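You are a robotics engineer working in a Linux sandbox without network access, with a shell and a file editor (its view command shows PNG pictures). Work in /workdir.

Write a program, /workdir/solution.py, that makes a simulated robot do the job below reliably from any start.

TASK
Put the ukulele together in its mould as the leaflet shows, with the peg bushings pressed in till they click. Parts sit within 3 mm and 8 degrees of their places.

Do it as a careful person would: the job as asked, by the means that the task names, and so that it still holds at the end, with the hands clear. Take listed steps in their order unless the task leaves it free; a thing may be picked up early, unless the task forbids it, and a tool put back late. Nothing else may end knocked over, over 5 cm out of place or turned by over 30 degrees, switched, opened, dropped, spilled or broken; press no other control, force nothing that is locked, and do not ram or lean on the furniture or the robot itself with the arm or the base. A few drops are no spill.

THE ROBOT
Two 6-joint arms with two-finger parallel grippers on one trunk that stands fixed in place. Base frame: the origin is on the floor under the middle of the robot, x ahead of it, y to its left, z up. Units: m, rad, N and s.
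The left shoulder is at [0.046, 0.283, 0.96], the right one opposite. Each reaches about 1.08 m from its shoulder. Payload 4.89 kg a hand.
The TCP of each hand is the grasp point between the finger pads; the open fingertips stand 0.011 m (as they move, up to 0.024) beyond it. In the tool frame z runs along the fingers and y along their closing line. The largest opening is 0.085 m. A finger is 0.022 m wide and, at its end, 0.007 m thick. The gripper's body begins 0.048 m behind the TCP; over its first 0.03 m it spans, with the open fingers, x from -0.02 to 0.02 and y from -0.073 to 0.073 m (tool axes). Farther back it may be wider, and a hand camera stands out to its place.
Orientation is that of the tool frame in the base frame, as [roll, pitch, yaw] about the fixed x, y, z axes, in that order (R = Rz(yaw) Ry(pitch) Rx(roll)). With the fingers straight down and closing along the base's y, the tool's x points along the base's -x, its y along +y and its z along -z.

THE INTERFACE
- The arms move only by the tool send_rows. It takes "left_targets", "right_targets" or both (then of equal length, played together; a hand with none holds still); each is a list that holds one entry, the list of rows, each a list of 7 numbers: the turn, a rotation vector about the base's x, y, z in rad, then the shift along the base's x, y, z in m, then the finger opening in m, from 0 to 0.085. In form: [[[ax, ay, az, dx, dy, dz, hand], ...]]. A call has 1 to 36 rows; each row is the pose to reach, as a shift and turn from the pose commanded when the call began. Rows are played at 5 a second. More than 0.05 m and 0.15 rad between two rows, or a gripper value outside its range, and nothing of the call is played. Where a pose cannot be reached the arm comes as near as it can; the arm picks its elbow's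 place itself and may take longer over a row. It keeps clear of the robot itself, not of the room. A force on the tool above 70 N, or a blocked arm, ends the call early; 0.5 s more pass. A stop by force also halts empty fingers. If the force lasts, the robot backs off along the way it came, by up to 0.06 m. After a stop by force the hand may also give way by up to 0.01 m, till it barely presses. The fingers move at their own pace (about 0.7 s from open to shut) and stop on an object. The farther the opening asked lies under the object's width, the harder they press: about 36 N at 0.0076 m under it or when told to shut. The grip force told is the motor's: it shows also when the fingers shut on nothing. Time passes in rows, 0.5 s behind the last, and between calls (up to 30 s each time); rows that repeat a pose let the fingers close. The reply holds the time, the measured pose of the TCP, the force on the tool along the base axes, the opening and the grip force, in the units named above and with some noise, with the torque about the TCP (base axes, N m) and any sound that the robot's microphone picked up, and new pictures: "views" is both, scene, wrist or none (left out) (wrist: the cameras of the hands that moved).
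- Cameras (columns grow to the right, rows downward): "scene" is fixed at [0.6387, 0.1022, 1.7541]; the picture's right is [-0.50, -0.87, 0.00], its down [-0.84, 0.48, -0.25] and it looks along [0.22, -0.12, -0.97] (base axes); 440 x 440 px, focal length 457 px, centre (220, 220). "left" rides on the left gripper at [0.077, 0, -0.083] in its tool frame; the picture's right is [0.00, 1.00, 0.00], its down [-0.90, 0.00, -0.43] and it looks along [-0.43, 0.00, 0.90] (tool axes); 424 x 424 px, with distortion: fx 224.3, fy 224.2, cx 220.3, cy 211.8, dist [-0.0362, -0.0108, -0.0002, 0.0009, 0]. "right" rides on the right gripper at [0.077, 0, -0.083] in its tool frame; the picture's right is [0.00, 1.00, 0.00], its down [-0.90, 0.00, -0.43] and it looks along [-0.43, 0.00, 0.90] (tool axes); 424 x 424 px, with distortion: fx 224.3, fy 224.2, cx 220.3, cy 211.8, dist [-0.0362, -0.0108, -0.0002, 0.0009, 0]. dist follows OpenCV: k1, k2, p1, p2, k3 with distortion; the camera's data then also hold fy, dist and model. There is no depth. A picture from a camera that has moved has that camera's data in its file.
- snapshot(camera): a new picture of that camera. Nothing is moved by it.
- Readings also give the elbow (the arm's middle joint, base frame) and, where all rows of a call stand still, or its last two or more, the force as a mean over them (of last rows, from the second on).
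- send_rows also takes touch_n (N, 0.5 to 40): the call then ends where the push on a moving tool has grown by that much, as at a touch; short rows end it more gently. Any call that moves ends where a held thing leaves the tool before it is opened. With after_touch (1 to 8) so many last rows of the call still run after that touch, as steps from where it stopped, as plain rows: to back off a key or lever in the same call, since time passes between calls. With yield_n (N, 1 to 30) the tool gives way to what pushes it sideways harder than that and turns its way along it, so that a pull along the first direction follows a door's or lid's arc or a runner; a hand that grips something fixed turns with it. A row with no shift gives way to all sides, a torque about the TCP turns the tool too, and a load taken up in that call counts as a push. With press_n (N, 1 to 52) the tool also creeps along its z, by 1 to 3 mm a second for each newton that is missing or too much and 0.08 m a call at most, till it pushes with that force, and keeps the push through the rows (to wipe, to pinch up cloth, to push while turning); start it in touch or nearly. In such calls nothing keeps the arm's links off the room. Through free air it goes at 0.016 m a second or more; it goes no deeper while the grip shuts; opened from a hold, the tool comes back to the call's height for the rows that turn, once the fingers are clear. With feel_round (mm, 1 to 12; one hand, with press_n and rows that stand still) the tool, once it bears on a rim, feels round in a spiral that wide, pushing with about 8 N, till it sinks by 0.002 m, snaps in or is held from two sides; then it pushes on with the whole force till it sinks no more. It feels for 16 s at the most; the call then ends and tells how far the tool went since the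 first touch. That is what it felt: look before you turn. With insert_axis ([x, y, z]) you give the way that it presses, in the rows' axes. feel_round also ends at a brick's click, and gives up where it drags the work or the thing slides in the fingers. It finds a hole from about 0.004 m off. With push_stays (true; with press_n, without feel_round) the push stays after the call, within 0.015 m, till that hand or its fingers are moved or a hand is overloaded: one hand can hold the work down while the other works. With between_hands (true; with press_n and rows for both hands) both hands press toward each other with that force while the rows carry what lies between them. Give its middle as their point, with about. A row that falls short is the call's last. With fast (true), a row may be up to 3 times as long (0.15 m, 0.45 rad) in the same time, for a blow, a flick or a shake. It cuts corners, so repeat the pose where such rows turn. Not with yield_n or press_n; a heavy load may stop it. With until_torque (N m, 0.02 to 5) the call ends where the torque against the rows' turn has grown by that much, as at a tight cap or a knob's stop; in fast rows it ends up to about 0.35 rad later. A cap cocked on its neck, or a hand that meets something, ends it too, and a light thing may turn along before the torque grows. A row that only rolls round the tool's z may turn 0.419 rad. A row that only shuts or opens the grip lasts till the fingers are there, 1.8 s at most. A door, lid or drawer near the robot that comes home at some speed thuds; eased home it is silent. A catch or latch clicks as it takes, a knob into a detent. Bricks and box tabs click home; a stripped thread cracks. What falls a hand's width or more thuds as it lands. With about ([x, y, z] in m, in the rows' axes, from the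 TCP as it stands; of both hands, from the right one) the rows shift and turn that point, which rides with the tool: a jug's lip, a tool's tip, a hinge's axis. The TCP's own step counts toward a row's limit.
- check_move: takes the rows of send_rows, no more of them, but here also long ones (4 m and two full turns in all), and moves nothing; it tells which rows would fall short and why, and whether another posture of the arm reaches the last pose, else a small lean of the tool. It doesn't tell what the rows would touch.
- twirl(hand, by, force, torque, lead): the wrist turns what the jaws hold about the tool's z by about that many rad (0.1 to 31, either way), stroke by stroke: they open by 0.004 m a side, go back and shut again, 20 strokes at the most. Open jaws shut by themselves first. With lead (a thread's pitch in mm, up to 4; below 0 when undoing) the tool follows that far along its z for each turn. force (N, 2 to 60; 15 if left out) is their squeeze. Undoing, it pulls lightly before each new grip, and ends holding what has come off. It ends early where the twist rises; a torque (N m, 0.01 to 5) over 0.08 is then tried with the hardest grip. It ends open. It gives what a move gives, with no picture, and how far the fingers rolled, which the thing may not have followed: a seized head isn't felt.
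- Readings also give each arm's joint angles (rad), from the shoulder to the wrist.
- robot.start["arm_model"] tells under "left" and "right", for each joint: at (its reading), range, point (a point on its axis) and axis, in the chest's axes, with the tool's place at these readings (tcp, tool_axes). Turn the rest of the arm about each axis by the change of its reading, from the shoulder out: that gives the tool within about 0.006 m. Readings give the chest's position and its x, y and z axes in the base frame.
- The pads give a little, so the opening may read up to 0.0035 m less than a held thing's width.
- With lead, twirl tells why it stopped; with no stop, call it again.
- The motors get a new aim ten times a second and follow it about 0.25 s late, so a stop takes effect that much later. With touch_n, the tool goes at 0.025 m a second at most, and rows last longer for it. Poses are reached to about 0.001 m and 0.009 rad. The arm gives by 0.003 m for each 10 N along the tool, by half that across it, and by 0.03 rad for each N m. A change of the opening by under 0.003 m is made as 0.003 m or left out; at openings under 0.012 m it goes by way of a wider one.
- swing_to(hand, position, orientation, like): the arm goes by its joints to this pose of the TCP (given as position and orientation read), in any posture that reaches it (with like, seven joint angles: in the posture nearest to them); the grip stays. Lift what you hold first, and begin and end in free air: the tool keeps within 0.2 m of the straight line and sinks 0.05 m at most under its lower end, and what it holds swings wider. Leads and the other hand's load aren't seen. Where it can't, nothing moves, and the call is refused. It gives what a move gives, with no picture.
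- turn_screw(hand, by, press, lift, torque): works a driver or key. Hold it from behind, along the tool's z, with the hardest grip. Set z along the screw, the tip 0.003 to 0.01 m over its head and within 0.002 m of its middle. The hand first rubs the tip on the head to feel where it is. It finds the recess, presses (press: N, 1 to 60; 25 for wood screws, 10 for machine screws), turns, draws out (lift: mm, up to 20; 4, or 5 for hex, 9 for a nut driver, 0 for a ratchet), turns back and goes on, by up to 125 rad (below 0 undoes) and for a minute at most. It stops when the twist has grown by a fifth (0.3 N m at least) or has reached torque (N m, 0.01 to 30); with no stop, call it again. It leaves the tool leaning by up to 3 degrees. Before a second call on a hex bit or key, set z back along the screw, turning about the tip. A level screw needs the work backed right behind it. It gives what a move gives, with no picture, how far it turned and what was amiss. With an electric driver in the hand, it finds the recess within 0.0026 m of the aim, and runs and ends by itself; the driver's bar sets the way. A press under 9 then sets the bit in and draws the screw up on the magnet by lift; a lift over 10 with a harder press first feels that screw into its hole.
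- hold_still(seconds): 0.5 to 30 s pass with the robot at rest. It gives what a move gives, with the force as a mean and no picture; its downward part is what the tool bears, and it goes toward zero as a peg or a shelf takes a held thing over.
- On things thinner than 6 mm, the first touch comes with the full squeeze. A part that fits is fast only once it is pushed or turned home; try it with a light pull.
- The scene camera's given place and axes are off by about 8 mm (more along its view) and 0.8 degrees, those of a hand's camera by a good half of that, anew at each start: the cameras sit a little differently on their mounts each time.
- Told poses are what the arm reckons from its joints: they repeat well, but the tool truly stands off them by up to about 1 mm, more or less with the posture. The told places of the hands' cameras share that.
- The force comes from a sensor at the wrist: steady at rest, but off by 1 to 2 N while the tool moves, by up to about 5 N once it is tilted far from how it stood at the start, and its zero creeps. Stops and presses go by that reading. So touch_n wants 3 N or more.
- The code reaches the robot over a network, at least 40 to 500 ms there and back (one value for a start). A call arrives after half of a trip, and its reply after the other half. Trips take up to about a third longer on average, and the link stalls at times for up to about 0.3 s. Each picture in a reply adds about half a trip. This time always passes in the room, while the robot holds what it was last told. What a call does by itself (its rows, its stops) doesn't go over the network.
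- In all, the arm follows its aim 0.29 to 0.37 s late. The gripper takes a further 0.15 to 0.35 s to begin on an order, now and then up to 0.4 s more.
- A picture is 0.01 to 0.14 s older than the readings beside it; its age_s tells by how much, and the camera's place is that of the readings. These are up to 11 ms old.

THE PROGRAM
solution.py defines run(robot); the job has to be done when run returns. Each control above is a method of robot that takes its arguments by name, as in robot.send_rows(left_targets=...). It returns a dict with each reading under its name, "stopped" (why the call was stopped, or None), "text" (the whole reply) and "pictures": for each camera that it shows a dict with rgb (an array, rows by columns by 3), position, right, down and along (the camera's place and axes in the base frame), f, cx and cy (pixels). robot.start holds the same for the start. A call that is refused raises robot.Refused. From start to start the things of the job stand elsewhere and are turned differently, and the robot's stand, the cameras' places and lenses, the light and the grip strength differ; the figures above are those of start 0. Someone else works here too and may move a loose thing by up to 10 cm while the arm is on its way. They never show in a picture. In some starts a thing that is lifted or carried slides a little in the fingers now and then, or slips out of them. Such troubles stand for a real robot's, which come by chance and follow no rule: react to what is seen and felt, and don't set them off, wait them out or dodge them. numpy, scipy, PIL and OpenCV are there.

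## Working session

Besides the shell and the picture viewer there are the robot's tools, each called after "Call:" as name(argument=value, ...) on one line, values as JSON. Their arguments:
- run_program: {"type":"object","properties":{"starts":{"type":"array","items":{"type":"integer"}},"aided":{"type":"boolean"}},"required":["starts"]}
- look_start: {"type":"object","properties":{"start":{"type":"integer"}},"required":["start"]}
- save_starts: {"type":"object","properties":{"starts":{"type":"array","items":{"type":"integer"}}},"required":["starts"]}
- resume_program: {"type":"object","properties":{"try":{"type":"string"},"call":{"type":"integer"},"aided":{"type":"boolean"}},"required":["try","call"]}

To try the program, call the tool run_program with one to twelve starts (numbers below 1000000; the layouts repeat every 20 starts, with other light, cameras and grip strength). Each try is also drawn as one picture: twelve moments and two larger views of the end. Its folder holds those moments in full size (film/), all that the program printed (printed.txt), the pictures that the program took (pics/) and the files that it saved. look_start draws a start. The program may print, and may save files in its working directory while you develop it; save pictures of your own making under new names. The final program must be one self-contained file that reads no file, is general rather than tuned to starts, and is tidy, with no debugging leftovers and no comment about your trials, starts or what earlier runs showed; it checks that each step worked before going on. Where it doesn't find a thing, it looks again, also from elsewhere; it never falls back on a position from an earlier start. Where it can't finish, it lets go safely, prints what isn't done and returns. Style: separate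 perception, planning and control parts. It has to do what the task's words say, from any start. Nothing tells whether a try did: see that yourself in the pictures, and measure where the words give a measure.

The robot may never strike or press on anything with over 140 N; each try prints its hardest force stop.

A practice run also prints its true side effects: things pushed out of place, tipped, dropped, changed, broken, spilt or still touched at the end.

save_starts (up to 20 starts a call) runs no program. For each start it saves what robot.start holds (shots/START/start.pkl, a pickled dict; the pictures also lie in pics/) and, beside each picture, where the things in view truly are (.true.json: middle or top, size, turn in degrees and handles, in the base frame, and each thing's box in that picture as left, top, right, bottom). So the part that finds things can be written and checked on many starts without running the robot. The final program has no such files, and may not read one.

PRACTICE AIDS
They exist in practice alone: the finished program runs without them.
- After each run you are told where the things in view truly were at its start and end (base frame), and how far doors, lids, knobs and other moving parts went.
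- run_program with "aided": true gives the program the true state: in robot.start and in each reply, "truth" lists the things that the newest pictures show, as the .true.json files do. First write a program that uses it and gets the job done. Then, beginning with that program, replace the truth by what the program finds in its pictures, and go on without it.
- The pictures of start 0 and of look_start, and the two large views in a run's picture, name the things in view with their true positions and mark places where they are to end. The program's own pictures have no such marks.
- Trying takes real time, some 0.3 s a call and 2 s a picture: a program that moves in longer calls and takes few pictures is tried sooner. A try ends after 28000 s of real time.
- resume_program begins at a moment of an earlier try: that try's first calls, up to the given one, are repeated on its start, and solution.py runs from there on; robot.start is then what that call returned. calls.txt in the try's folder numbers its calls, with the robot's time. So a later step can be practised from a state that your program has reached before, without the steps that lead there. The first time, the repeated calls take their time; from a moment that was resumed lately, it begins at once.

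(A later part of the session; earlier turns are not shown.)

```bash
cd /workdir/dev/src; cat s_arm.py t_job.py
```

```text
# ======================================================================================
# Control
# ======================================================================================

class Trouble(Exception):
    """A step did not go as planned."""


class Lost(Trouble):
    """A part is not where it should be."""


class Arm:
    """One arm with its gripper and camera."""

    def __init__(self, robot, side):
        self.robot, self.side = robot, side
        self.offset = np.zeros(3)
        self.model = Kinematics(robot.start, side)
        self.read(robot.start)
        self.mount = self.told_mount = self.pose.inv @ told_pose(robot.start["pictures"][side])
        self.aim, self.asked = self.pose, min(self.opening, WIDEST)
        self.free_moves = 0
        self.dice = np.random.default_rng(0)

    def correct(self, offset):
        """Adds the offset to all readings, so that both arms agree on where things are."""
        self.offset = self.offset + offset
        self.pose, self.aim = self.pose.shifted(offset), self.aim.shifted(offset)

    def read(self, reply):
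        R = Rotation.from_euler("xyz", reply[f"{self.side}_orientation"]).as_matrix()
        self.pose = Pose(reply[f"{self.side}_position"] + self.offset, R)
        self.opening = reply[f"{self.side}_gripper_width"]
        self.force = np.array(reply[f"{self.side}_force"])
        self.reply = reply

    def play(self, poses, **options):
        """Sends the poses as rows. Returns why the arm stopped early, or None."""
        for first in range(0, len(poses), 36):
            part = poses[first:first + 36]
            rows = [[*map(float, turn_vector(pose.R @ self.aim.R.T)), *map(float, pose.p - self.aim.p),
                     float(self.asked)] for pose in part]
            self.read(self.robot.send_rows(**{f"{self.side}_targets": [rows]}, **options))
            stopped = self.reply["stopped"]
            if not stopped and "out of reach" in self.reply["text"] and self.pose.apart(part[-1])[0] > 3 * MM:
                stopped = "the arm fell short"
            if stopped and "row's line" in stopped:
                way = unit(part[-1].p - self.aim.p)
                self.aim = self.aim.shifted(way * (way @ (self.pose.p - self.aim.p)))
            else:
                self.aim = self.pose if stopped or "press_n" in options else part[-1]
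            if stopped or "press_n" in options:
                self.free_moves = 0
            if stopped and "left the tool" in stopped and not self.asked:
                raise Lost("the part slipped out of the fingers")
            if stopped:
                return stopped
        return None

    def move(self, poses, rest=1):
        """Moves through free air. Where the arm comes to rest shows what it truly aims at."""
        stopped = self.play(poses + poses[-1:] * rest)
        if stopped:
            raise Trouble(stopped)
        distance, angle = self.aim.apart(self.pose)
        self.free_moves = 1 if distance > 1.3 * MM or angle > 0.7 * DEG else min(self.free_moves + 1, 8)
        self.aim = self.aim.toward(self.pose, 1 / self.free_moves)

    def go(self, target, pace=0.03):
        self.move(straight(self.aim, target, pace))

    def sidle(self, target):
        """Goes to a pose near by: up, across and down."""
        level = max(self.aim.p[2], target.p[2])
        first, last = self.aim.at_height(level), target.at_height(level)
        rise = straight(self.aim, first, 0.008) + [first] if level > self.aim.p[2] + MM else []
        sink = [last] + straight(last, target, 0.012) if level > target.p[2] + 3 * MM else [target]
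        self.move(rise + straight(first, last, 0.02) + sink)

    def bulk(self, load=()):
        """Points on the hand, as wide as it is and as it will be, and on what it holds."""
        openings = {round(self.opening / MM), round(max(self.asked, self.opening * bool(len(load))) / MM)}
        return np.concatenate([*(part for opening in openings for part in hand_cloud(opening)),
                               np.reshape(load, (-1, 3))])

    def fly(self, target, relief, load=(), lift=0.0):
        """Goes to the target over everything, after a slow lift; 'load' is what the hand holds."""
        start = self.aim.shifted(Z * lift)
        self.move(straight(self.aim, start, 0.007) * (lift > 0) + safe_route(self.model, relief, start, target, self.bulk(load)))

    def settle(self, target, keys, play, along=None):
        """Brings the keys, points in the tool frame, within play of their places, seen from above.

        The motors stop anywhere within half a millimetre of their aim, so the arm steps aside
        and back till it stops well. With 'along', only the miss in that direction counts.
        """
        counted = np.diag([1.0, 1, 0]) if along is None else np.outer(along, along)
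        for attempt in range(8):
            misses = (self.pose(keys) - target(keys)) @ counted
            allowed = play * (1 + attempt / 8)
            if np.linalg.norm(misses, axis=1).max() < allowed:
                return
            if np.linalg.norm(misses - misses.mean(0), axis=1).max() > 0.55 * allowed:
                spin = -np.sign(self.model.posture(target)[5]) * self.dice.uniform(0.015, 0.03)
                self.move([Pose(target.p, turn(Z * spin) @ target.R), target], rest=0)
            else:
                aim = Pose(target(keys).mean(0) - self.pose.R @ keys.mean(0), self.aim.R)
                aside = heading(self.dice.uniform(0, 2 * np.pi)) if along is None else along * self.dice.choice((-1, 1))
                self.move([aim.shifted(aside * self.dice.uniform(1.5, 2.5) * MM), aim], rest=0)

    def feel(self, step, force=3.0, pace=0.004):
        """Moves by step till the tool meets something. Returns whether it did."""
        stopped = self.play(straight(self.aim, self.aim.shifted(step), pace), touch_n=force)
        if stopped and "as much as was asked" not in stopped:
            raise Trouble(stopped)
        return bool(stopped)

    def push(self, force, rows):
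        """Presses straight down for so many rows. Returns what was heard."""
        aim = self.aim
        self.play([aim] * rows, press_n=force, insert_axis=[0, 0, -1])
        self.aim = aim.at_height(self.pose.p[2])
        return self.reply.get("heard") or ""

    def ease_off(self):
        """Takes back a push, which leaves the arm aiming deeper than it stands."""
        self.push(1, 9)

    def feel_round(self, width_mm, force=8.0):
        """Searches for a hole from where the tool bears on its rim."""
        self.play([self.aim] * 2, press_n=force, feel_round=width_mm, insert_axis=[0, 0, -1])

    def fingers(self, opening):
        self.asked = float(np.clip(opening, 0, WIDEST))
        self.play([self.aim] * 2)

    def look(self):
        shot = self.robot.snapshot(camera=self.side)["pictures"][self.side]
        self.pose = told_pose(shot).shifted(self.offset) @ self.told_mount.inv
        picture = Picture(shot, None, self.pose, self.opening)
        picture.aim(self.mount)
        return picture


@dataclass
class Hold:
    """A part in a hand."""
    arm: Arm
    thing: Thing
    grip: Grip

    @property
    def pose(self):
        return self.arm.pose @ self.grip.tool.inv

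    @property
    def load(self):
        return self.grip.tool.inv(part_cloud(self.thing.kind))


HOVER = 2.5
PATIENCE = 5
STRADDLE = 7.5 * MM
SURVEY = {"left": [(-280, -190), (-290, 10), (-190, 85), (-80, 85), (30, 0), (-70, -200)],
          "right": [(190, -190), (175, 10), (55, -10), (50, -215)]}


class Job:
    """The assembly, step by step."""

    def __init__(self, robot):
        self.robot = robot
        self.arms = {side: Arm(robot, side) for side in ("left", "right")}
        self.models = {side: arm.model for side, arm in self.arms.items()}
        self.bench = self.working = self.hold = None

    # ---- getting about

    def relief(self, floor=0.0):
        return Relief(self.bench.floor + floor, self.bench.pieces(without=self.hold and self.hold.thing))

    def airspace(self):
        """What a hand has to clear in passing; things that are not of the kit count as 6 cm high."""
        return self.relief(0.06)

    def hover(self, arm, pose):
        """Flies the empty hand to the pose, or as near to it as is clear and in reach."""
        arm.fly(arm.model.in_reach(clear_of(self.relief(), pose, arm.bulk(), 0.011)), self.airspace())

    def approach(self, arm, pose):
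        """Brings the empty hand to a pose near by, over everything if it has to turn."""
        if abs(arm.model.posture(pose)[5] - arm.model.posture(arm.aim)[5]) > 0.15:
            self.hover(arm, pose)
        arm.sidle(pose)

    def park(self, arm):
        spot_below = np.r_[arm.model.base[:2] + (0.55, 0), self.bench.floor + 0.04]
        arm.fly(vantage(arm.model, spot_below, 0.3), self.airspace())

    def use(self, side):
        """Clears the bench for this arm."""
        if self.working not in (None, side):
            self.park(self.arms[self.working])
        self.working = side
        return self.arms[side]

    def view(self, side, point, distance):
        arm = self.use(side)
        self.hover(arm, vantage(arm.model, point, distance))
        return arm.look()

    def survey(self):
        """Finds the mould, calibrates both hand cameras on it, and finds the parts."""
        scene = self.robot.start["pictures"]["scene"]
        self.bench = Bench(find_mould(Picture(scene, told_pose(scene)))[0])
        pictures = []
        for side, arm in self.arms.items():
            views = [self.view(side, self.bench.mould(np.array([u, v, 25]) * MM), 0.23) for u, v in SURVEY[side]]
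            arm.mount, mould, _ = calibrate(views, self.bench.mould)
            if not pictures:
                self.bench = Bench(mould)
            arm.correct(self.bench.mould.p - mould.p)
            arm.model.floor = self.bench.floor
            for picture in views:
                picture.tool = picture.tool.shifted(arm.offset)
                picture.aim(arm.mount)
            pictures += views
        self.bench.take_stock(pictures)

    def look_for(self, kind, around):
        """Looks for a missing part, first around a point and then all over the bench."""
        side = "left" if around[1] > -0.08 else "right"
        self.arms[side].asked = WIDEST
        pictures = [self.view(side, around + (X + Y) * step, 0.2) for step in (0.025, -0.045)]
        self.bench.take_stock(pictures, [kind], around)
        if self.bench.missing(kind):
            pictures += [self.view(side, self.bench.mould(np.array([u, v, 25]) * MM), 0.23) for u, v in SURVEY[side]]
            self.bench.take_stock(pictures, [kind])

    # ---- taking a part

    def look_closely(self, arm, thing, tool):
        """Measures a loose thing once more, from behind the pose that is to take it."""
        pictures = []
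        if thing.kind.radius > 0.05:
            self.hover(arm, looking(thing.middle, 0.09 + thing.kind.radius, tool.R))
            pictures.append(arm.look())
        self.hover(arm, stepped_back(tool, 0.015))
        pose = relocate(thing, pictures + [arm.look()], self.bench)
        if pose is None:
            raise Lost(f"the {thing.kind.name} has moved")
        thing.pose = pose

    def ferry(self, arm, brace, plan):
        """Takes a brace aslant and sets it down on the free bench."""
        arm.asked, way = plan.opening, way_out(plan.tool) * 0.016
        self.approach(arm, plan.tool.shifted(way))
        if arm.feel(-way):
            arm.go(arm.aim.shifted(Z * 0.7 * MM))
        arm.fingers(0)
        if not 4 * MM < arm.opening < 14 * MM:
            raise Lost(f"the fingers missed the {brace.kind.name}")
        load = (arm.pose.inv @ brace.pose)(part_cloud(brace.kind))
        arm.fly(plan.landing.shifted(Z * 0.012), self.relief(), load, lift=0.014)
        arm.feel(-Z * 0.018, force=2.5)
        brace.pose = arm.pose @ plan.tool.inv @ brace.pose
        arm.fingers(0.022)
        arm.go(arm.aim.shifted(way), 0.008)

    def shove(self, arm, brace, poses):
        """Pushes a brace along from behind."""
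        self.approach(arm, poses[0].shifted(Z * 0.012))
        arm.feel(-Z * 0.012)
        arm.play(poses[1:], touch_n=12)
        brace.pose = brace.pose.shifted((arm.pose.p - poses[0].p) * (1, 1, 0))
        arm.go(arm.aim.shifted(Z * 0.015), 0.008)

    def bring_near(self, brace):
        """Brings a brace that lies too far off for a square grip nearer to the free bench."""
        arm = self.use("left")
        for has_looked in (False, True):
            ferry = plan_ferry(self.bench, arm.model, brace)
            shove = None if ferry else plan_shove(self.bench, arm.model, brace)
            if not ferry and not shove:
                raise Lost(f"the {brace.kind.name} is out of reach")
            arm.asked = ferry.opening if ferry else 0.0
            if not has_looked:
                self.look_closely(arm, brace, ferry.tool if ferry else shove[0])
        if ferry:
            self.ferry(arm, brace, ferry)
        else:
            self.shove(arm, brace, shove)

    def pinch(self, arm, thing, grip, pose):
        """Closes the fingers on the thing, which is at this pose."""
        arm.fingers(0)
        if not grip.width - min(3.5 * MM, grip.width / 2) < arm.opening < grip.width + 2.5 * MM:
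            raise Lost(f"the fingers missed the {thing.kind.name}")
        self.hold = Hold(arm, thing, Grip(grip.pinch, pinched(grip, pose.inv @ arm.pose)))

    def take(self, arm, thing, grip):
        """Takes a loose thing from above."""
        arm.asked = grip.opening
        self.look_closely(arm, thing, thing.pose @ grip.tool)
        tool = thing.pose @ grip.tool
        arm.sidle(clear_of(self.relief(), tool, arm.bulk(), 5 * MM))
        if arm.feel(tool.p - arm.aim.p, force=4):
            if arm.pose.p[2] > tool.p[2] + 1.5 * MM:
                raise Lost(f"the fingers met something at the {thing.kind.name}")
            arm.go(arm.aim.shifted(Z * 0.7 * MM))
        elif thing.kind.pocket:
            arm.settle(tool, grip.tool.inv(grip.point)[None], 0.25 * MM, along=tool.R[:, 1])
        self.pinch(arm, thing, grip, thing.pose)

    def hand_over(self, plan):
        """Passes the held part to the other hand."""
        giver, taker, thing = self.hold.arm, self.arms[plan.side], self.hold.thing
        aside = Y * (0.13 if plan.side == "left" else -0.13)
        giver.fly(plan.meeting @ self.hold.grip.tool, self.airspace(), self.hold.load, lift=0.014)
        self.sight()
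        pose = self.hold.pose
        tool = pose @ plan.grip.tool
        near = backed(tool, 0.05)
        if pose.apart(plan.meeting)[1] > 8 * DEG or not taker.model.reaches(tool, near):
            raise Trouble(f"the {thing.kind.name} has turned in the fingers")
        taker.asked = plan.grip.opening + RELEASE_GAP
        taker.fly(near.shifted(aside), self.airspace())
        try:
            taker.move(straight(taker.aim, near, 0.03) + straight(near, tool, 0.008))
            self.pinch(taker, thing, plan.grip, pose)
        except Trouble:
            self.withdraw(taker, aside)
            raise
        self.working = plan.side
        self.withdraw(giver, -aside)

    def withdraw(self, arm, aside):
        """Takes a hand away from a part that the other one holds."""
        arm.fingers(0.02)
        away = backed(arm.aim, 0.05)
        arm.move(straight(arm.aim, away, 0.015) + straight(away, away.shifted(aside), 0.03))
        self.park(arm)

    # ---- putting it in

    def sight(self):
        """Measures how the part sits in the fingers. Returns the picture, with the part hidden."""
        arm, kind, grip = self.hold.arm, self.hold.thing.kind, self.hold.grip
        picture = arm.look()
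        pose = measure_held(picture, kind, self.hold.pose, grip.point)
        if pose is None:
            raise Lost(f"the {kind.name} is not in the fingers")
        self.hold.grip = Grip(grip.pinch, pose.inv @ arm.pose)
        picture.hide(pose, kind.pieces)
        return picture

    def find_seat(self, pictures, step, host, place, thing):
        """The pose that a part should take, as these pictures have it; 'place' is that pose in its host."""
        point = host.pose(place.p)
        for picture in pictures:
            cover(picture, [other for other in self.bench.things if other not in (host, thing)], point[2] + step.sunk * MM)
        shape = step.landmarks or (host.kind.shape if host.kind is MOULD else host.kind.shape.on_any_ground)
        return measure_host(pictures, shape, host.pose, point) @ place

    def lower(self, step, seat, width):
        """Lowers the held part from over its seat. Returns whether it went in."""
        arm, tool = self.hold.arm, seat @ self.hold.grip.tool
        keys = self.hold.grip.tool.inv(np.c_[np.array(step.keys) * MM, np.zeros(len(step.keys))])

        def passing(x, z):
            return tool.shifted((seat.R[:, 0] * x + Z * z) * MM)

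        def is_in():
            return (self.hold.pose.p - seat.p)[2] < (step.early + 1.5) * MM

        over = passing(step.lead_in[0][0] if step.lead_in else 0, step.entry + HOVER)
        arm.sidle(over)
        arm.settle(over, keys, step.play * MM)
        for x, z in step.lead_in:
            if arm.feel(passing(x, z).p - over.p, force=3, pace=0.002):
                return False
            over = passing(x, z)
        depth = step.early if step.drops else -1.5
        arm.feel(Z * (tool.p[2] + depth * MM - over.p[2]), force=3 if step.drops else 4, pace=0.002)
        if not is_in() and step.nudge:
            arm.push(step.nudge, 8)
            if not is_in():
                arm.feel_round(width)
                arm.push(step.nudge, 5)
            arm.ease_off()
        return is_in()

    def rock_in(self, step, seat):
        """Rocks a brace into its notches. Returns whether it went in."""
        arm, grip = self.hold.arm, self.hold.grip
        far = np.sign(ahead(seat @ grip.tool) @ seat.R[:, 1])
        for roll, side in product(np.array([20, 14, 8]) * DEG, (1, -1)):
            entry, way = ([seat @ pose @ grip.tool for pose in poses] for poses in rocking(step.kind, far, side, roll))
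            if arm.model.reaches(*entry, *way, reserve=0.1):
                break
        else:
            raise Trouble(f"the {step.kind.name} cannot be brought to its seat")
        arm.sidle(entry[0])
        arm.settle(entry[0], grip.tool.inv(np.c_[np.array(step.keys) * MM, np.zeros(2)]), step.play * MM)
        arm.feel(entry[-1].p - entry[0].p, pace=0.001)
        if arm.pose.p[2] > entry[1].p[2] - 0.5 * MM:
            return False
        arm.move(way)
        arm.feel(-Z * 0.005, pace=0.002)
        return True

    def insert(self, step, host, place):
        """Carries the held part over its seat and lowers it in. Returns the seat."""
        arm, thing, relief = self.hold.arm, self.hold.thing, self.relief()
        for attempt in range(3):
            pictures = []
            for back, aside in step.views:
                view = stepped_back(host.pose @ place @ self.hold.grip.tool, (step.entry + HOVER) * MM, back * MM)
                view = view.shifted(view.R[:, 1] * -np.sign(view.R[0, 1]) * aside * MM)
                view = clear_of(relief, view, arm.bulk(self.hold.load), 5 * MM)
                if attempt or pictures:
                    arm.sidle(view)
                else:
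                    arm.fly(view, self.airspace(), self.hold.load, lift=0.014)
                pictures.append(self.sight())
            seat = self.find_seat(pictures, step, host, place, thing)
            if self.rock_in(step, seat) if thing.kind in BRACES else self.lower(step, seat, 1 + attempt):
                return seat
        raise Trouble(f"the {thing.kind.name} does not go in")

    def release(self):
        arm = self.hold.arm
        arm.fingers(max(arm.opening + RELEASE_GAP, 0.012))
        self.hold = None

    def shake_down(self, arm):
        """Sways a bushing that has caught on the rim of its hole till it drops in under the fingertips."""
        middle = arm.aim
        for offset in (0, 1, -1, 0, 1.5, -1.5, 0.5, -0.5):
            arm.fingers(STRADDLE)
            if arm.opening < STRADDLE + 2.5 * MM:
                arm.go(middle)
                return
            start = middle.shifted(ahead(middle) * offset * MM)
            arm.move([start.shifted(Z * MM), start])
            arm.fingers(0.017)
            arm.move([start.shifted(start.R[:, 1] * y * MM) for y in (1, 2, 3, 3.5, 3.5, 1, -1, -2, -3, -3.5, -3.5, 0)])
        raise Trouble("the bushing does not drop into its hole")

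    def press_home(self, arm):
        """Presses on a bushing's flange, a fingertip to each side of the post, till it clicks."""
        over, heights = arm.aim, []
        for force in (34, 40, 46):
            arm.feel(-Z * 0.008, pace=0.002)
            heights.append(arm.pose.p[2])
            clicked = heights[-1] < heights[0] - 1.3 * MM
            if not clicked:
                clicked = "snap" in arm.push(force, 9)
                arm.ease_off()
            arm.fingers(0.014)
            arm.go(over, 0.004)
            if clicked:
                return
            arm.fingers(STRADDLE)
        raise Trouble("the bushing did not click")

    def inspect(self, arm, step, host, place, thing):
        """Looks whether the part sits in its seat."""
        relief, kind = self.relief(), step.kind
        above = clear_of(relief, arm.aim, arm.bulk(), 0.012)
        if kind.radius > 0.05:
            arm.go(above, 0.015)
            picture = self.view(arm.side, thing.middle, 0.09 + kind.radius)
        else:
            arm.sidle(clear_of(relief, stepped_back(above, 0), arm.bulk(), 0.012))
            picture = arm.look()
        around = picture.uncovered()
        around.clear[:] = picture.clear
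        around.hide(thing.pose, kind.pieces)
        seat = self.find_seat([around], step, host, place, thing)
        cover(picture, [other for other in self.bench.things if other is not thing], seat(kind.corners)[:, 2].max())
        pose = measure_seated(picture, step, seat)
        if pose is None or np.linalg.norm(pose(kind.corners) - seat(kind.corners), axis=1).max() > 2.5 * MM:
            raise Lost(f"the {kind.name} is not in its place")
        thing.pose = pose

    def fit(self, step, thing, host, plan):
        place = host.pose.inv @ plan.seat
        if plan.fetch:
            self.take(self.use(other_side(plan.side)), thing, plan.fetch)
            self.hand_over(plan)
        else:
            self.take(self.use(plan.side), thing, plan.grip)
        arm = self.hold.arm
        seat = self.insert(step, host, place)
        self.release()
        thing.pose, thing.seated = seat, True
        if step.kind is BUSHING:
            self.shake_down(arm)
            self.press_home(arm)
        self.inspect(arm, step, host, place, thing)

    # ---- a whole step

    def loose(self, kind):
        """A loose part of this kind, which is looked for if none is known."""
        if not self.bench.of_kind(kind, False):
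            self.look_for(kind, self.bench.mould.p)
        for thing in self.bench.of_kind(kind, False):
            return thing
        raise Trouble(f"no {kind.name} is to be found")

    def look_again(self, thing, around):
        self.bench.things.remove(thing)
        self.look_for(thing.kind, around)

    def put_down(self):
        """Sets the held part down where it came from or, if that is out of reach, across the body."""
        arm, thing, grip = self.hold.arm, self.hold.thing, self.hold.grip
        for pose in (thing.pose, *(self.bench.mould @ Pose.level(np.array([105, 0, RIM]) * MM, yaw) for yaw in (0, np.pi))):
            tool = clear_of(self.relief(), pose.shifted(Z * 0.015) @ grip.tool, arm.bulk(self.hold.load), 0.005)
            if arm.model.reaches(tool):
                arm.fly(tool, self.airspace(), self.hold.load, lift=0.014)
                arm.feel(Z * ((pose @ grip.tool).p[2] - tool.p[2] - 2 * MM))
                break
        return self.hold.pose(thing.kind.middle)

    def let_go(self, thing):
        """Sets down what is held where it came from, and lifts the hand clear. Returns where the part may be."""
        arm, around = self.arms[self.working], thing.middle
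        if self.hold:
            around = self.hold.pose(thing.kind.middle)
            arm = self.hold.arm
            arm.fingers(0)
            if arm.opening > 1.2 * MM and "the held thing left" not in arm.reply["text"]:
                around = self.put_down()
            self.hold = None
        arm.fingers(max(arm.opening + RELEASE_GAP, 0.012))
        arm.go(arm.aim.shifted(way_out(arm.aim) * 0.025), 0.008)
        return around

    def do(self, step):
        """Seats one part. Whenever something goes wrong, it lets go, looks again and starts afresh."""
        host, mishaps = self.bench.of_kind(step.host, True)[0], 0
        for _ in range(20):
            thing = self.loose(step.kind)
            try:
                if plan := Planner(self.bench, self.models, thing, step, host.pose).plan():
                    return self.fit(step, thing, host, plan)
                if step.kind not in BRACES:
                    raise Trouble(f"there is no way to take the {step.kind.name}")
                self.bring_near(thing)
                around = thing.middle
            except Trouble as trouble:
                print(f"{step.kind.name}: {trouble}")
                around, mishaps = self.let_go(thing), mishaps + 1
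                if mishaps == PATIENCE:
                    break
            self.look_again(thing, around)
        raise Trouble(f"the {step.kind.name} could not be put in")
```

```bash
cd /workdir/dev; cat x3.py rec.py cs.py build.sh tr.sh fs.py mock.py; cat tk.py | head -120
```

```text
STATE = None; FIRST = 0; LAST = 20
PATIENCE = 3
_print = print
def print(*a):
    say('PRINT', *a)
def run(robot):
    failed = []
    try:
        robot, job = begin(robot, STATE)
        for k, step in list(enumerate(leaflet()))[FIRST:LAST]:
            checkpoint(robot, job, k); say('STEP', k, step.kind.name, 'call', robot.n, 't', robot.t); STEP[0] = k
            try:
                job.do(step)
            except Exception as e:
                print('TROUBLE', k, e); failed.append(k)
                if not isinstance(e, Trouble): say('CRASH', traceback.format_exc())
                if job.hold or k in (2, 7, 13) or len(failed) > 2: break
            finally:
                flush('fit%02d' % k)
            if robot.t > 1500: break
        job.park(job.arms[job.working])
    except Exception:
        say('CRASH', traceback.format_exc()); _print(traceback.format_exc()[-500:])
    _print('failed', failed)
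    robot.save()


# ---- dev: recorder, state, overlays
import pickle, time, traceback, os, sys
from PIL import Image, ImageDraw
np.set_printoptions(suppress=True, linewidth=200, precision=2)
class Recorder:
    def __init__(self, robot, base=0):
        self.robot, self.start, self.Refused, self.log, self.base, self.t = robot, robot.start, robot.Refused, [], base, 0
    def __getattr__(self, name):
        def call(**kw):
            reply = getattr(self.robot, name)(**kw)
            self.log.append((name, kw, reply)); self.t = reply.get('t', self.t)
            extra = [l for l in reply['text'].split('\n') if not l.startswith(('t:', 'left', 'right', 'chest')) and l.strip()]
            extra = [l for l in extra if 'as much as was asked' not in l and 'picture' not in l.lower()]
            if extra and name != 'snapshot': say('   !', ' '.join(extra)[:300])
            return reply
        return call
    @property
    def n(self): return self.base + len(self.log)
    def save(self):
        pickle.dump((self.start, self.log), open('log.pkl', 'wb'))
OUT = []
def say(*a):
    line = ' '.join(str(x) for x in a); OUT.append(line); open('trace.txt', 'a').write(line + '\n')
KINDS = {k.name: k for k in Bench.SEARCH_ORDER + [MOULD]}
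def pack(o):
    if isinstance(o, Kind): return ('#kind', o.name)
    if isinstance(o, Recorder): return ('#robot',)
    if type(o).__name__ in ('Pose', 'Arm', 'Kinematics', 'Bench', 'Thing', 'Job'):
        return ('#obj', type(o).__name__, {k: pack(v) for k, v in o.__dict__.items() if k not in ('reply', 'hold')})
    if isinstance(o, dict): return {k: pack(v) for k, v in o.items()}
    if isinstance(o, list): return [pack(v) for v in o]
    return o
def unpack(o, robot):
    if isinstance(o, tuple) and o and isinstance(o[0], str) and o[0].startswith('#'):
        if o[0] == '#kind': return KINDS[o[1]]
        if o[0] == '#robot': return robot
        x = object.__new__(globals()[o[1]]); x.hold = None; x.free_moves = 0
        x.__dict__.update({k: unpack(v, robot) for k, v in o[2].items()})
        if o[1] == 'Job':
            x.models = {s: a.model for s, a in x.arms.items()}
            for m in x.models.values(): m.floor = x.bench.floor
        return x
    if isinstance(o, dict): return {k: unpack(v, robot) for k, v in o.items()}
    if isinstance(o, list): return [unpack(v, robot) for v in o]
    return o
FITS = []
def overlay_image(pic, shape, pose, size=330):
    placed = pic.camera.inv @ pose; e = shape(placed.inv.p); al = pic.pixels(placed(e.point))
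    al = al[np.all((al > 0) & (al < 424), 1)]
    e = e.only(pic.shows(pic.pixels(placed(e.point)))); at = np.zeros((0, 2)); ok = []
    if len(e.point):
        at, n = pic.normals(e, placed); off, w = pic.find_edges(at, n, e.tint, 1.5); ok = (abs(off) < .8) & (w > .2)
    if not len(al): al = np.array([[0, 0], [423, 423.]])
    c, r = (al.min(0) + al.max(0)) / 2, max(np.ptp(al, axis=0).max() / 2 + 8, 26); s = size / (2 * r)
    M = np.array([[s, 0, size / 2 - s * c[0]], [0, s, size / 2 - s * c[1]]])
    o = cv2.warpAffine(pic.rgb, M, (size, size), flags=cv2.INTER_CUBIC)
    im = Image.fromarray((255 * (np.clip(o, 0, 255) / 255) ** .7).astype(np.uint8)); d = ImageDraw.Draw(im)
    for p, k in zip(at @ M[:, :2].T + M[:, 2], ok): d.ellipse([p[0] - 1, p[1] - 1, p[0] + 1, p[1] + 1], fill=(0, 255, 255) if k else (255, 0, 255))
    return im
_refit = refit
def refit(shape, pose, pivot, pictures, prior, spans=(4, 2.5, 1.5, 1.5), start=None):
    out, fit = _refit(shape, pose, pivot, pictures, prior, spans, start)
    who = sys._getframe(1).f_code.co_name
    if who.startswith(('measure', 'relocate')):
        say('  ', who, fit.values * 1e3, 'm%.2f a%.2f n%d' % (fit.match, agreement(pictures[-1], shape, out), fit.seen))
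        for pic in pictures:
            im = overlay_image(pic, shape, out); ImageDraw.Draw(im).text((2, 2), '%s %.2f' % (who, fit.match), fill='yellow'); FITS.append(im)
    return out, fit
def flush(name):
    if FITS:
        M = Image.new('RGB', (330 * min(len(FITS), 5), 330 * ((len(FITS) + 4) // 5)))
        for k, im in enumerate(FITS): M.paste(im, (330 * (k % 5), 330 * (k // 5)))
        M.save(name + '.png'); FITS.clear()
_feel, _settle, _fingers = Arm.feel, Arm.settle, Arm.fingers
def feel(self, step, force=3.0, pace=0.004):
    p = self.pose; r = _feel(self, step, force, pace)
    say('   feel', force, 'asked %.1f' % (step[2] * 1e3), 'went', (self.pose.p - p.p) * 1e3, r, 'F', self.force, 'w', self.opening); return r
def settle(self, target, keys, play, along=None):
    n = self.robot.n; _settle(self, target, keys, play, along)
    say('   settle', self.robot.n - n, ((self.pose(keys) - target(keys)) * 1e3).ravel())
def fingers(self, opening):
    _fingers(self, opening); say('   fingers', round(opening * 1e3, 1), self.opening * 1e3, 'F', self.force)
Arm.feel, Arm.settle, Arm.fingers = feel, settle, fingers
def begin(robot, state=None):
    robot = Recorder(robot)
    if state:
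        n, o = pickle.load(open(state, 'rb')); robot.base = n
        return robot, unpack(o, robot)
    job = Job(robot); job.survey()
    say('missing', [k.name for k in Bench.SEARCH_ORDER if job.bench.missing(k)])
    return robot, job
def checkpoint(robot, job, k):
    pickle.dump((robot.n, pack(job)), open('state%02d.pkl' % k, 'wb'))
_round = Arm.feel_round
def feel_round(self, *a, **k):
    p = self.pose; t = self.robot.t; _round(self, *a, **k); say('   round', a, 'went', (self.pose.p - p.p) * 1e3, 'F', self.force, 'dt %.1f' % (self.robot.t - t))
Arm.feel_round = feel_round
_push = Arm.push
def push(self, *a, **k):
    p = self.pose; r = _push(self, *a, **k); say('   push', a, 'went', (self.pose.p - p.p) * 1e3, 'F', self.force, r); return r
Arm.push = push
_lower = Job.lower
def lower(self, step, seat, width):
    r = _lower(self, step, seat, width); say('   lower', r, seat.inv(self.hold.pose.p) * 1e3); return r
Job.lower = lower

def gd(g, pose):
    T = pose @ g.tool; return '%s %s w%d lean%.0f az%.0f' % ('A' if T.R[2, 0] > 0 else 'B', np.round(g.pinch.point[:2]), g.pinch.width, np.degrees(np.arccos(-T.R[2, 2])), np.degrees(bearing(T.R[:, 2])))
def pd(t): return '%s %s yaw%.1f up%s' % (t.kind.name, (t.middle * 1e3).round(1), np.degrees(bearing(t.pose.R[:, 1])) - 90, t.pose.R[2].round(2))
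_fit = Job.fit
def fit(self, step, thing, host, plan):
    say('  plan', plan.side, pd(thing), '|', gd(plan.fetch or plan.grip, thing.pose), '|', gd(plan.grip, plan.seat), 'call', self.robot.n); _fit(self, step, thing, host, plan)
Job.fit = fit
_look_for = Job.look_for
def look_for(self, kind, around):
    _look_for(self, kind, around); say('   look_for', around * 1e3, [pd(t) for t in self.bench.of_kind(kind, False)])
Job.look_for = look_for
_ferry, _shove = Job.ferry, Job.shove
def td(T): return 'lean%.0f az%.0f' % (np.degrees(np.arccos(-T.R[2, 2])), np.degrees(bearing(T.R[:, 2])))
def ferry(self, arm, brace, plan):
    say('  ferry', pd(brace), td(plan.tool), 'roll%.0f' % np.degrees(np.arcsin(abs(plan.tool.R[2, 1]))), 'call', self.robot.n); _ferry(self, arm, brace, plan)
def shove(self, arm, brace, poses):
    say('  shove', pd(brace), td(poses[0]), (poses[-1].p - poses[0].p) * 1e3, 'call', self.robot.n); _shove(self, arm, brace, poses)
Job.ferry, Job.shove = ferry, shove
_sight = Job.sight
def sight(self):
    before = self.hold.pose; kind = self.hold.thing.kind; arm = self.hold.arm
    try: return _sight(self)
    finally:
        after = self.hold.pose; T = [t for t in self.robot.log[-1][2].get('truth', []) if kind.name.split()[-1] in t['name']]
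        m0, m1 = before(kind.middle), after(kind.middle); T = sorted(T, key=lambda t: np.linalg.norm(t['centre'] - m0))[:1]
        say('   sight moved', (m1 - m0) * 1e3, np.degrees(turn_vector(after.R @ before.R.T)), *[('truth', np.round((t['centre'] - m1) * 1e3, 1).tolist(), t['tilt'], round(np.degrees(after.tilt))) for t in T])
Job.sight = sight

CASES = []
_look = Arm.look
def look(self):
    p = _look(self); p.call = len(self.robot.log) - 1; return p
Arm.look = look
def frozen(o):
    if isinstance(o, Picture): return ('#pic', getattr(o, 'call', None), pack(o.camera), pack(o.tool), o.opening, np.packbits(o.clear))
    if isinstance(o, Step): return ('#step', o.kind.name, o.place)
    if isinstance(o, list): return [frozen(v) for v in o]
    if isinstance(o, Shape) or callable(o) and not isinstance(o, Pose): return None
    return pack(o)
def cased(f):
    def g(*a):
        n = len(CASES); args = [frozen(v) for v in a]; r = f(*a); CASES.append((f.__name__, STEP[0], args, pack(r))); return r
    g.__name__ = f.__name__; return g
STEP = [0]
measure_held, measure_host, measure_seated, relocate = map(cased, (measure_held, measure_host, measure_seated, relocate))
_save = Recorder.save
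def save(self):
    _save(self); pickle.dump(CASES, open('cases.pkl', 'wb'))
Recorder.save = save
def truth_of(robot, kind, near):
    T = [t for m, _, r in robot.log[-4:] if m == 'snapshot' for t in r.get('truth', []) if kind.name.split()[-1] in t['name'].split()[-1]]
    return [(np.round(np.array(t['centre']) * 1e3).tolist(), t['yaw'], t['tilt']) for t in sorted(T, key=lambda t: np.linalg.norm((t['centre'] - near)[:2]))[:1]]
_look_for2 = Job.look_for
def look_for(self, kind, around):
    _look_for2(self, kind, around); say('   TRUTH', kind.name, truth_of(self.robot, kind, around))
Job.look_for = look_for
_pinch = Job.pinch
def pinch(self, arm, *a):
    _pinch(self, arm, *a); self.robot.pinched = (self.robot.t, arm.pose.p)
Job.pinch = pinch
_let_go = Job.let_go
def let_go(self, thing):
    t, p = self.robot.__dict__.get('pinched', (0, 0)); arm = self.arms[self.working]
    if 'left the tool' in arm.reply['text']: say('  SLIP', thing.kind.name, 'after %.1f s' % (self.robot.t - t), (arm.pose.p - p) * 1e3, 'call', self.robot.n)
    return _let_go(self, thing)
Job.let_go = let_go
exec(open('/workdir/dev/tk.py').read())
_r=open('/workdir/dev/rec.py').read()
exec(_r[_r.index('class Recorder'):_r.index('FITS = []')]); exec(_r[_r.index('def gd('):_r.index('_fit = Job.fit')])
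def loadjob(fn):
    n,o=pickle.load(open(fn,'rb')); return unpack(o,None)
STEPS=leaflet()
def thaw(o,log):
    if isinstance(o,tuple) and o and isinstance(o[0],str):
        if o[0]=='#pic':
            r=log[o[1]][2]; d=list(r['pictures'].values())[0]; p=Picture(d,unpack(o[2],None),unpack(o[3],None),o[4]); p.clear=np.unpackbits(o[5])[:424*424].reshape(424,424).copy(); p.truth=r.get('truth',[]); p.call=o[1]; return p
        if o[0]=='#step': return [s for s in STEPS if s.kind.name==o[1] and np.allclose(s.place,o[2],atol=1.5)][0]
    if isinstance(o,list): return [thaw(v,log) for v in o]
    return unpack(o,None)
def cases(pattern,name,steps,first=False):
    for d in sorted(glob.glob(f'/workdir/runs/{pattern}')):
        C=[c for c in pickle.load(open(d+'/cases.pkl','rb')) if c[0]==name and c[1] in steps]
        if first: C=[c for i,c in enumerate(C) if i==0 or C[i-1][1]!=c[1]]
        if C:
            log=pickle.load(open(d+'/log.pkl','rb'))[1]
            for c in C: yield d.split('start')[-1]+':%d'%c[1],thaw(c[2],log),unpack(c[3],None)
def logpic(job,log,k):
    """snapshot k of a log as a calibrated picture"""
    m,kw,r=log[k]; s=kw['camera']; a=job.arms[s]; d=r['pictures'][s]
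    w=[x[2][s+'_gripper_width'] for x in log[:k] if x[0]!='snapshot'][-1]
    p=Picture(d,None,told_pose(d).shifted(a.offset)@a.told_mount.inv,w); p.aim(a.mount); p.truth=r.get('truth',[]); p.call=k; return p
#!/bin/bash
# build.sh [experiment.py] : concatenates src into solution.py; an experiment file replaces run()
cd /workdir/dev; if [ -n "$1" ]; then cat src/*.py rec.py "$@"; else cat src/*.py; fi > ../solution.py; python -m py_compile ../solution.py && rm -rf ../__pycache__; wc -l ../solution.py
#!/bin/bash
# tr.sh pattern [run]: greps the traces of the newest run
cd /workdir/runs; n=${2:-$(ls -d 0*/ | tail -1 | cut -c1-3)}; for d in ${n}_*; do echo "== $d"; grep -E "$1" $d/trace.txt | sed -E 's/ +/ /g; s/up\[[^]]*\]//; s/sd \[[^]]*\]//' | cut -c1-${W:-130}; done
# fs.py run:step:idx,idx ...  -> tiles chosen cells of fitNN.png into v/a.png
import sys
from PIL import Image,ImageDraw
cells=[]
for a in sys.argv[1:]:
    r,k,ix=a.split(':'); n,s=r.split('_'); im=Image.open(f'/workdir/runs/{n}_start{s}/fit{int(k):02d}.png')
    cs=[im.crop((330*(j%5),330*(j//5),330*(j%5+1),330*(j//5+1))) for j in range(im.width//330*(im.height//330))]; cs=[c for c in cs if c.getbbox()]
    for j in ix.split(','):
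        c=cs[int(j)]; ImageDraw.Draw(c).text((2,318),f'{r}:{k}:{j}',fill='yellow'); cells.append(c)
M=Image.new('RGB',(330*min(4,len(cells)),330*((len(cells)+3)//4)))
for j,c in enumerate(cells): M.paste(c,(330*(j%4),330*(j//4)))
M.save('/workdir/v/a.png')
from t5 import *
class Mock:
    def __init__(s,arm): s.arm=arm; s.t=0; s.n=0; s.log=[]; s.widths=[]
    def send_rows(s,**kw):
        a=s.arm; r=kw[a.side+'_targets'][0][-1]; assert len(kw[a.side+'_targets'][0])<=36
        P=Pose(a.aim.p+r[3:6]-a.offset,turn(r[:3])@a.aim.R); s.n+=1
        w=s.widths.pop(0) if s.widths and r[6]<.008 else r[6]
        return {a.side+'_position':P.p,a.side+'_orientation':Rotation.from_matrix(P.R).as_euler('xyz'),a.side+'_gripper_width':w,a.side+'_force':[0,0,0],'stopped':None,'text':'','heard':'snap' if 'press_n' in kw else None}
if __name__=='__main__':
    job=loadjob('/workdir/runs/038_start123/state08.pkl'); a=job.arms['left']; a.robot=job.robot=Mock(a); a.robot.widths=[.0124]*3
    job.shake_down(a); job.press_home(a)
# dev toolkit
import sys,os,pickle,glob
for f in sorted(glob.glob('/workdir/dev/src/*.py')): exec(compile(open(f).read(),f,'exec'))
from PIL import Image,ImageDraw
np.set_printoptions(suppress=True,linewidth=200,precision=2)
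def told(pic):
    u,_,v=np.linalg.svd(np.array([pic['right'],pic['down'],pic['along']]).T); return Pose(pic['position'],u@v)
def overlay(pic,items,scale=4,pad=15,size=None,gamma=.8):
    """items: (shape, placed in camera frame)"""
    A=[]
    for shape,placed in items:
        e=shape(placed.inv.p); e=e.only(pic.shows(pic.pixels(placed(e.point))))
        if len(e.point)==0: continue
        at,n=pic.normals(e,placed); off,w=pic.find_edges(at,n,e.tint,1.5); A.append((at,(abs(off)<.8)&(w>.2)))
    at=np.concatenate([a for a,_ in A]) if A else np.array([[0,0],[423,423.]]); ok=np.concatenate([a for _,a in A]) if A else np.zeros(2,bool)
    lo=np.maximum(at.min(0)-pad,0).astype(int); hi=np.minimum(at.max(0)+pad,pic.rgb.shape[0]).astype(int)
    if size: scale=size/(hi-lo).max()
    im=Image.fromarray((255*(pic.rgb/255)**gamma).astype(np.uint8)).crop((*lo,*hi)); im=im.resize((int(im.width*scale),int(im.height*scale)),Image.BICUBIC); d=ImageDraw.Draw(im)
    for p,o in zip((at-lo+.5)*scale,ok): d.ellipse([p[0]-1,p[1]-1,p[0]+1,p[1]+1],fill=(0,255,255) if o else (255,0,255))
    return im
def tile(ims,out,W=1320,names=None):
    x=y=h=0; pos=[]
    for i in ims:
        if x+i.width>W and x>0: x=0;y+=h;h=0
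        pos.append((x,y)); x+=i.width; h=max(h,i.height)
    M=Image.new('RGB',(W,y+h))
    for k,(i,p) in enumerate(zip(ims,pos)):
        M.paste(i,p)
        if names: ImageDraw.Draw(M).text((p[0]+2,p[1]+2),str(names[k]),fill=(255,255,0))
    M.save(f'/workdir/v/{out}.png')
def survey():
    G=pickle.load(open('/workdir/dev/g2.pkl','rb')); P={}
    for s,fn in {'0':'004_start0','21':'010_start21','0b':'005_start0'}.items():
        for e in pickle.load(open(f'/workdir/runs/{fn}/log.pkl','rb')):
            m=CAMERA_MOUNT.nudged(G['mounts'][s.rstrip('b'),e['hand']]); t=told(e['pic'])@CAMERA_MOUNT.inv; n=(s,e['name'])
            if n in G['cams']: t=Pose(*G['cams'][n])@m.inv
            P[s+e['name']]=Picture(e['pic'],t@m,t,e['w'])
    return P,{k:Pose(*v) for k,v in G['poses'].items()}
def zoom(p,point,mm=30,size=330,gamma=.7,marks=()):
    c=p.project(np.array(point,float)); r=mm*MM*p.focal[0]/p.camera.inv(np.array(point,float))[2]; s=size/(2*r)
    M=np.array([[s,0,size/2-s*c[0]],[0,s,size/2-s*c[1]]]); o=cv2.warpAffine(p.rgb,M,(size,size),flags=cv2.INTER_CUBIC)
    im=Image.fromarray((255*(np.clip(o,0,255)/255)**gamma).astype(np.uint8)); d=ImageDraw.Draw(im)
    for shape,pose in marks:
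        e=shape(pose.inv(p.camera.p))
        if len(e.point):
            for u in p.project(pose(e.point))@M[:,:2].T+M[:,2]: d.ellipse([u[0]-.8,u[1]-.8,u[0]+.8,u[1]+.8],fill='cyan')
    return im
def orthoview(p,pose,z,u0,u1,v0,v1,res=.1,step=5,gamma=.6,plane='xy'):
    U,V=np.meshgrid(np.arange(u0,u1,res),np.arange(v0,v1,res)); P=pose(np.stack([U,V,0*U+z] if plane=='xy' else [U,0*U+z,-V] if plane=='xz' else [0*U+z,U,-V],-1)*MM)
    o=cv2.remap(p.rgb,p.project(P).astype(np.float32),None,cv2.INTER_CUBIC)
    im=Image.fromarray((255*(np.clip(o,0,255)/255)**gamma).astype(np.uint8)); d=ImageDraw.Draw(im)
    for u in range(-300,300,step):
        d.text(((u-u0)/res-8,14),str(u),fill='yellow'); d.text((0,(u-v0)/res-5),str(u),fill='yellow')
        for v in range(-100,100,step):
            x,y=(u-u0)/res,(v-v0)/res; d.line([x-2,y,x+2,y],fill='cyan'); d.line([x,y-2,x,y+2],fill='cyan')
    return im
def dimfit(make,D,inst,sig={},psig=(1,1,.1,1,1,1),spans=(3,2,1.5,1.5),hide=True):
    """inst: [(pose,[pictures])]; fits dims and poses by nearest model point"""
    keys=list(D); n=len(keys); v=np.zeros(n+6*len(inst)); s=np.r_[[sig.get(k,2.) for k in keys],np.tile(psig,len(inst))]
    dd=lambda v:{k:D[k]+v[i] for i,k in enumerate(keys)}; po=lambda v,i:inst[i][0].nudged(v[n+6*i:n+6*i+6]*MM)
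    def model(S,v,i,p):
        pl=p.camera.inv@po(v,i); e=S(pl.inv.p); return e,*p.normals(e,pl)
    for span in spans:
        S=make(type('g',(),dd(v))); obs=[]
        for i,(_,ps) in enumerate(inst):
            for p in ps:
                if hide: p.clear[:]=1; p.hide(p.tool,hand_pieces(p.opening))
                e,at,nm=model(S,v,i,p); ok=p.shows(at)
                if ok.any(): off,w=p.find_edges(at[ok],nm[ok],e.tint[ok],span); obs.append((i,p,at[ok],nm[ok],off,w))
        def res(v,only=None):
            S=make(type('g',(),dd(v))); out=[]
            for i,p,at,nm,off,w in obs:
                if only is not None and i!=only: out.append(0*off); continue
                e,a2,n2=model(S,v,i,p); j=(((at[:,None]-a2)**2).sum(2)+20*(1-nm@n2.T)).argmin(1); out.append(np.sum((a2[j]-at)*unit(n2[j]+nm),1))
            return np.concatenate(out)
        J=np.array([np.clip(res(v+np.eye(len(v))[k]*.1,None if k<n else (k-n)//6)/.1,-4,4) for k in range(len(v))]).T; R=np.concatenate([o[4] for o in obs]); W=np.concatenate([o[5] for o in obs]); dv=0*v
        for j in range(6):
            r=R-J@dv; t=W/(1+(r/((1 if j<2 else .35)*span))**2)**2/.4**2; H=J.T@(J*t[:,None])+np.diag(s**-2.); dv=np.linalg.solve(H,J.T@(t*R)-v/s**2)
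        v+=dv
    sd=np.sqrt(np.diag(np.linalg.inv(H))); print(' '.join(f'{k}={x:.2f}({e:.2f})' for (k,x),e in zip(dd(v).items(),sd)),'match',np.mean((abs(r)<.8)&(W>.2)).round(2))
    return make(type('g',(),dd(v))),[po(v,i) for i in range(len(inst))]
def loadrun(name):
    return pickle.load(open(f'/workdir/runs/{name}/log.pkl','rb'))
def surveyset(name):
    """calibrated survey pictures of a run (cached)"""
    start,log=loadrun(name); P={'left':[],'right':[]}; w={s:start[s+'_gripper_width'] for s in P}
    for m,kw,r in log:
        if m=='snapshot':
            s=kw['camera']; tm=Arm(type('r',(),dict(start=start)),s).told_mount; d=r['pictures'][s]; P[s].append(Picture(d,None,told_pose(d)@tm.inv,w[s]))
    fn=f'/workdir/runs/{name}/cal.pkl'
    if not os.path.exists(fn):
        d=start['pictures']['scene']; mould=find_mould(Picture(d,told_pose(d)))[0]; C={}
        for s in P:
            m,mould,fit=calibrate(P[s][:5],mould); C[s]=(m.p,m.R,mould.p,mould.R); print(name,s,fit.values[:6]*1e3,fit.match)
        pickle.dump(C,open(fn,'wb'))
    C=pickle.load(open(fn,'rb')); mould=Pose(*C['left'][2:])
    for s in P:
        for p in P[s]: p.tool=p.tool.shifted(mould.p-C[s][2]); p.aim(Pose(*C[s][:2]))
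    return P['left']+P['right'],mould
```

```bash
cd /workdir/dev
./tr.sh 'SLIP|TRUTH' 039 | grep -v '^==.*xx' | cut -c1-110 | head -90; ls ../runs/039_start133 ../runs/039_start133/film | head -60 | tr '\n' ' '
```

```text
== 039_start120
 TRUTH short brace [([1023.0, 143.0, 753.0], 1.0, 7)]
 TRUTH short brace [([991.0, 328.0, 746.0], 24.0, 0)]
 SLIP short brace after 6.5 s [ -5.5 -185. 118.1] call 59
 TRUTH short brace [([1099.0, 115.0, 743.0], -175.0, 90)]
 TRUTH short brace [([1091.0, 166.0, 743.0], -164.0, 90)]
 TRUTH short brace [([1098.0, 176.0, 743.0], -132.0, 90)]
 TRUTH short brace [([1091.0, 183.0, 743.0], -133.0, 90)]
 TRUTH short brace [([990.0, 329.0, 743.0], -157.0, 90)]
 TRUTH long brace [([1100.0, 116.0, 743.0], -125.0, 90)]
 TRUTH long brace [([1111.0, 124.0, 743.0], -141.0, 90)]
 TRUTH long brace [([997.0, 312.0, 743.0], -156.0, 90)]
 TRUTH tuning peg [([799.0, 12.0, 760.0], -88.0, 90)]
 TRUTH tuning peg [([799.0, 12.0, 760.0], -88.0, 90)]
 TRUTH peg bushing [([975.0, 221.0, 802.0], -47.0, 0)]
 TRUTH peg bushing [([975.0, 221.0, 802.0], -47.0, 0)]
== 039_start121
 TRUTH short brace [([1021.0, 168.0, 753.0], -11.0, 7)]
 TRUTH short brace [([1016.0, 173.0, 743.0], 168.0, 90)]
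 TRUTH short brace [([1019.0, 205.0, 743.0], 168.0, 90)]
 TRUTH short brace [([1029.0, 249.0, 743.0], 168.0, 90)]
 TRUTH short brace [([1036.0, 275.0, 743.0], 166.0, 90)]
 TRUTH short brace [([1036.0, 288.0, 743.0], 164.0, 90)]
 TRUTH short brace [([1036.0, 299.0, 743.0], 160.0, 90)]
 TRUTH short brace [([1036.0, 309.0, 743.0], 158.0, 90)]
 TRUTH short brace [([1046.0, 334.0, 743.0], 158.0, 90)]
 TRUTH short brace [([1046.0, 344.0, 743.0], 156.0, 90)]
 TRUTH short brace [([1046.0, 351.0, 743.0], 153.0, 90)]
 TRUTH short brace [([1047.0, 360.0, 743.0], 150.0, 90)]
 SLIP short brace after 2.8 s [-19.3 2. 229.8] call 196
 TRUTH short brace [([993.0, 319.0, 743.0], 83.0, 90)]
 TRUTH long brace [([1047.0, 86.0, 754.0], 15.0, 0)]
 SLIP long brace after 113.1 s [337.64 156.55 -47.67] call 260
 TRUTH long brace [([1076.0, 97.0, 748.0], 90.0, 89)]
 TRUTH long brace [([997.0, 312.0, 743.0], -156.0, 90)]
 TRUTH long brace [([961.0, -183.0, 804.0], -90.0, 4)]
 TRUTH long brace [([961.0, -183.0, 804.0], -90.0, 4)]
 TRUTH tuning peg [([819.0, -35.0, 779.0], -88.0, 0)]
 TRUTH tuning peg [([813.0, -71.0, 769.0], -90.0, 0)]
 TRUTH tuning peg [([785.0, -34.0, 760.0], -91.0, 90)]
 SLIP neck after 22.5 s [ 75.1 -37.6 70. ] call 558
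 TRUTH neck [([960.0, 135.0, 801.0], -90.0, 3)]
 TRUTH neck [([960.0, 135.0, 801.0], -90.0, 3)]
== 039_start127
 TRUTH short brace [([1002.0, 260.0, 746.0], 6.0, 0)]
 TRUTH short brace [([991.0, 328.0, 746.0], 23.0, 0)]
 TRUTH long brace [([1090.0, 125.0, 743.0], -168.0, 90)]
 TRUTH long brace [([1095.0, 128.0, 743.0], -156.0, 90)]
 TRUTH long brace [([1096.0, 129.0, 743.0], -155.0, 90)]
 TRUTH long brace [([1100.0, 133.0, 743.0], -147.0, 90)]
 TRUTH long brace [([998.0, 311.0, 743.0], -156.0, 90)]
 SLIP fretboard after 3.6 s [178.6 228.6 94.1] call 394
 TRUTH fretboard [([865.0, 20.0, 750.0], -93.0, 158)]
 TRUTH fretboard [([865.0, 20.0, 750.0], -93.0, 158)]
 TRUTH bridge pin [([972.0, -177.0, 817.0], 26.0, 127)]
 SLIP bridge pin after 3.5 s [ 24.6 -16.1 96.6] call 557
 TRUTH bridge pin [([774.0, -33.0, 757.0], -25.0, 85)]
 TRUTH bridge pin [([975.0, -160.0, 822.0], -19.0, 113)]
== 039_start129
 TRUTH short brace [([1027.0, 142.0, 753.0], 0.0, 7)]
 TRUTH short brace [([1023.0, 144.0, 753.0], 2.0, 7)]
 TRUTH short brace [([990.0, 327.0, 746.0], 24.0, 0)]
 TRUTH long brace [([997.0, 312.0, 746.0], 24.0, 0)]
 TRUTH long brace [([1036.0, 363.0, 746.0], 26.0, 0)]
== 039_start131
 TRUTH short brace [([991.0, 327.0, 746.0], 24.0, 0)]
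 TRUTH long brace [([1089.0, 136.0, 743.0], -164.0, 90)]
 TRUTH long brace [([1095.0, 141.0, 743.0], -145.0, 90)]
 TRUTH long brace [([996.0, 312.0, 743.0], -156.0, 90)]
 TRUTH long brace [([998.0, 312.0, 743.0], -156.0, 90)]
 TRUTH long brace [([998.0, 312.0, 743.0], -157.0, 90)]
 TRUTH long brace [([998.0, 312.0, 743.0], -157.0, 90)]
 TRUTH long brace [([960.0, -184.0, 804.0], 89.0, 173)]
 TRUTH long brace [([960.0, -184.0, 804.0], 89.0, 173)]
 TRUTH long brace [([960.0, -46.0, 804.0], 89.0, 6)]
 SLIP soundboard after 4.1 s [ 154.1 -247.3 102. ] call 236
 TRUTH soundboard [([880.0, 42.0, 809.0], -93.0, 12)]
 TRUTH soundboard [([880.0, 42.0, 809.0], -93.0, 12)]
== 039_start132
 TRUTH short brace [([991.0, 328.0, 746.0], 24.0, 0)]
 TRUTH short brace [([960.0, -49.0, 806.0], 90.0, 59)]
 TRUTH short brace [([998.0, 313.0, 746.0], 24.0, 0)]
 TRUTH short brace [([996.0, 317.0, 746.0], 24.0, 0)]
 TRUTH long brace [([1001.0, 307.0, 746.0], 23.0, 0)]
 TRUTH long brace [([960.0, -49.0, 806.0], 90.0, 61)]
 TRUTH soundboard [([757.0, 242.0, 756.0], -90.0, 0)]
 TRUTH soundboard [([752.0, 245.0, 756.0], -94.0, 0)]
== 039_start133
 TRUTH short brace [([1011.0, 152.0, 743.0], -9.0, 90)]
 TRUTH short brace [([1001.0, 177.0, 743.0], 0.0, 90)]
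../runs/039_start133: calls.txt cases.pkl film film.png fit00.png fit01.png fit02.png fit03.png fit04.png fit05.png fit06.png log.pkl pics printed.txt solution.py state00.pkl state01.pkl state02.pkl state03.pkl state04.pkl state05.pkl state06.pkl trace.txt  ../runs/039_start133/film: 00_0s.png 01_40s.png 02_90s.png 03_142s.png 04_225s.png 05_334s.png 06_419s.png 07_597s.png 08_828s.png 09_1086s.png 10_1209s.png 11_1365s.png 
```

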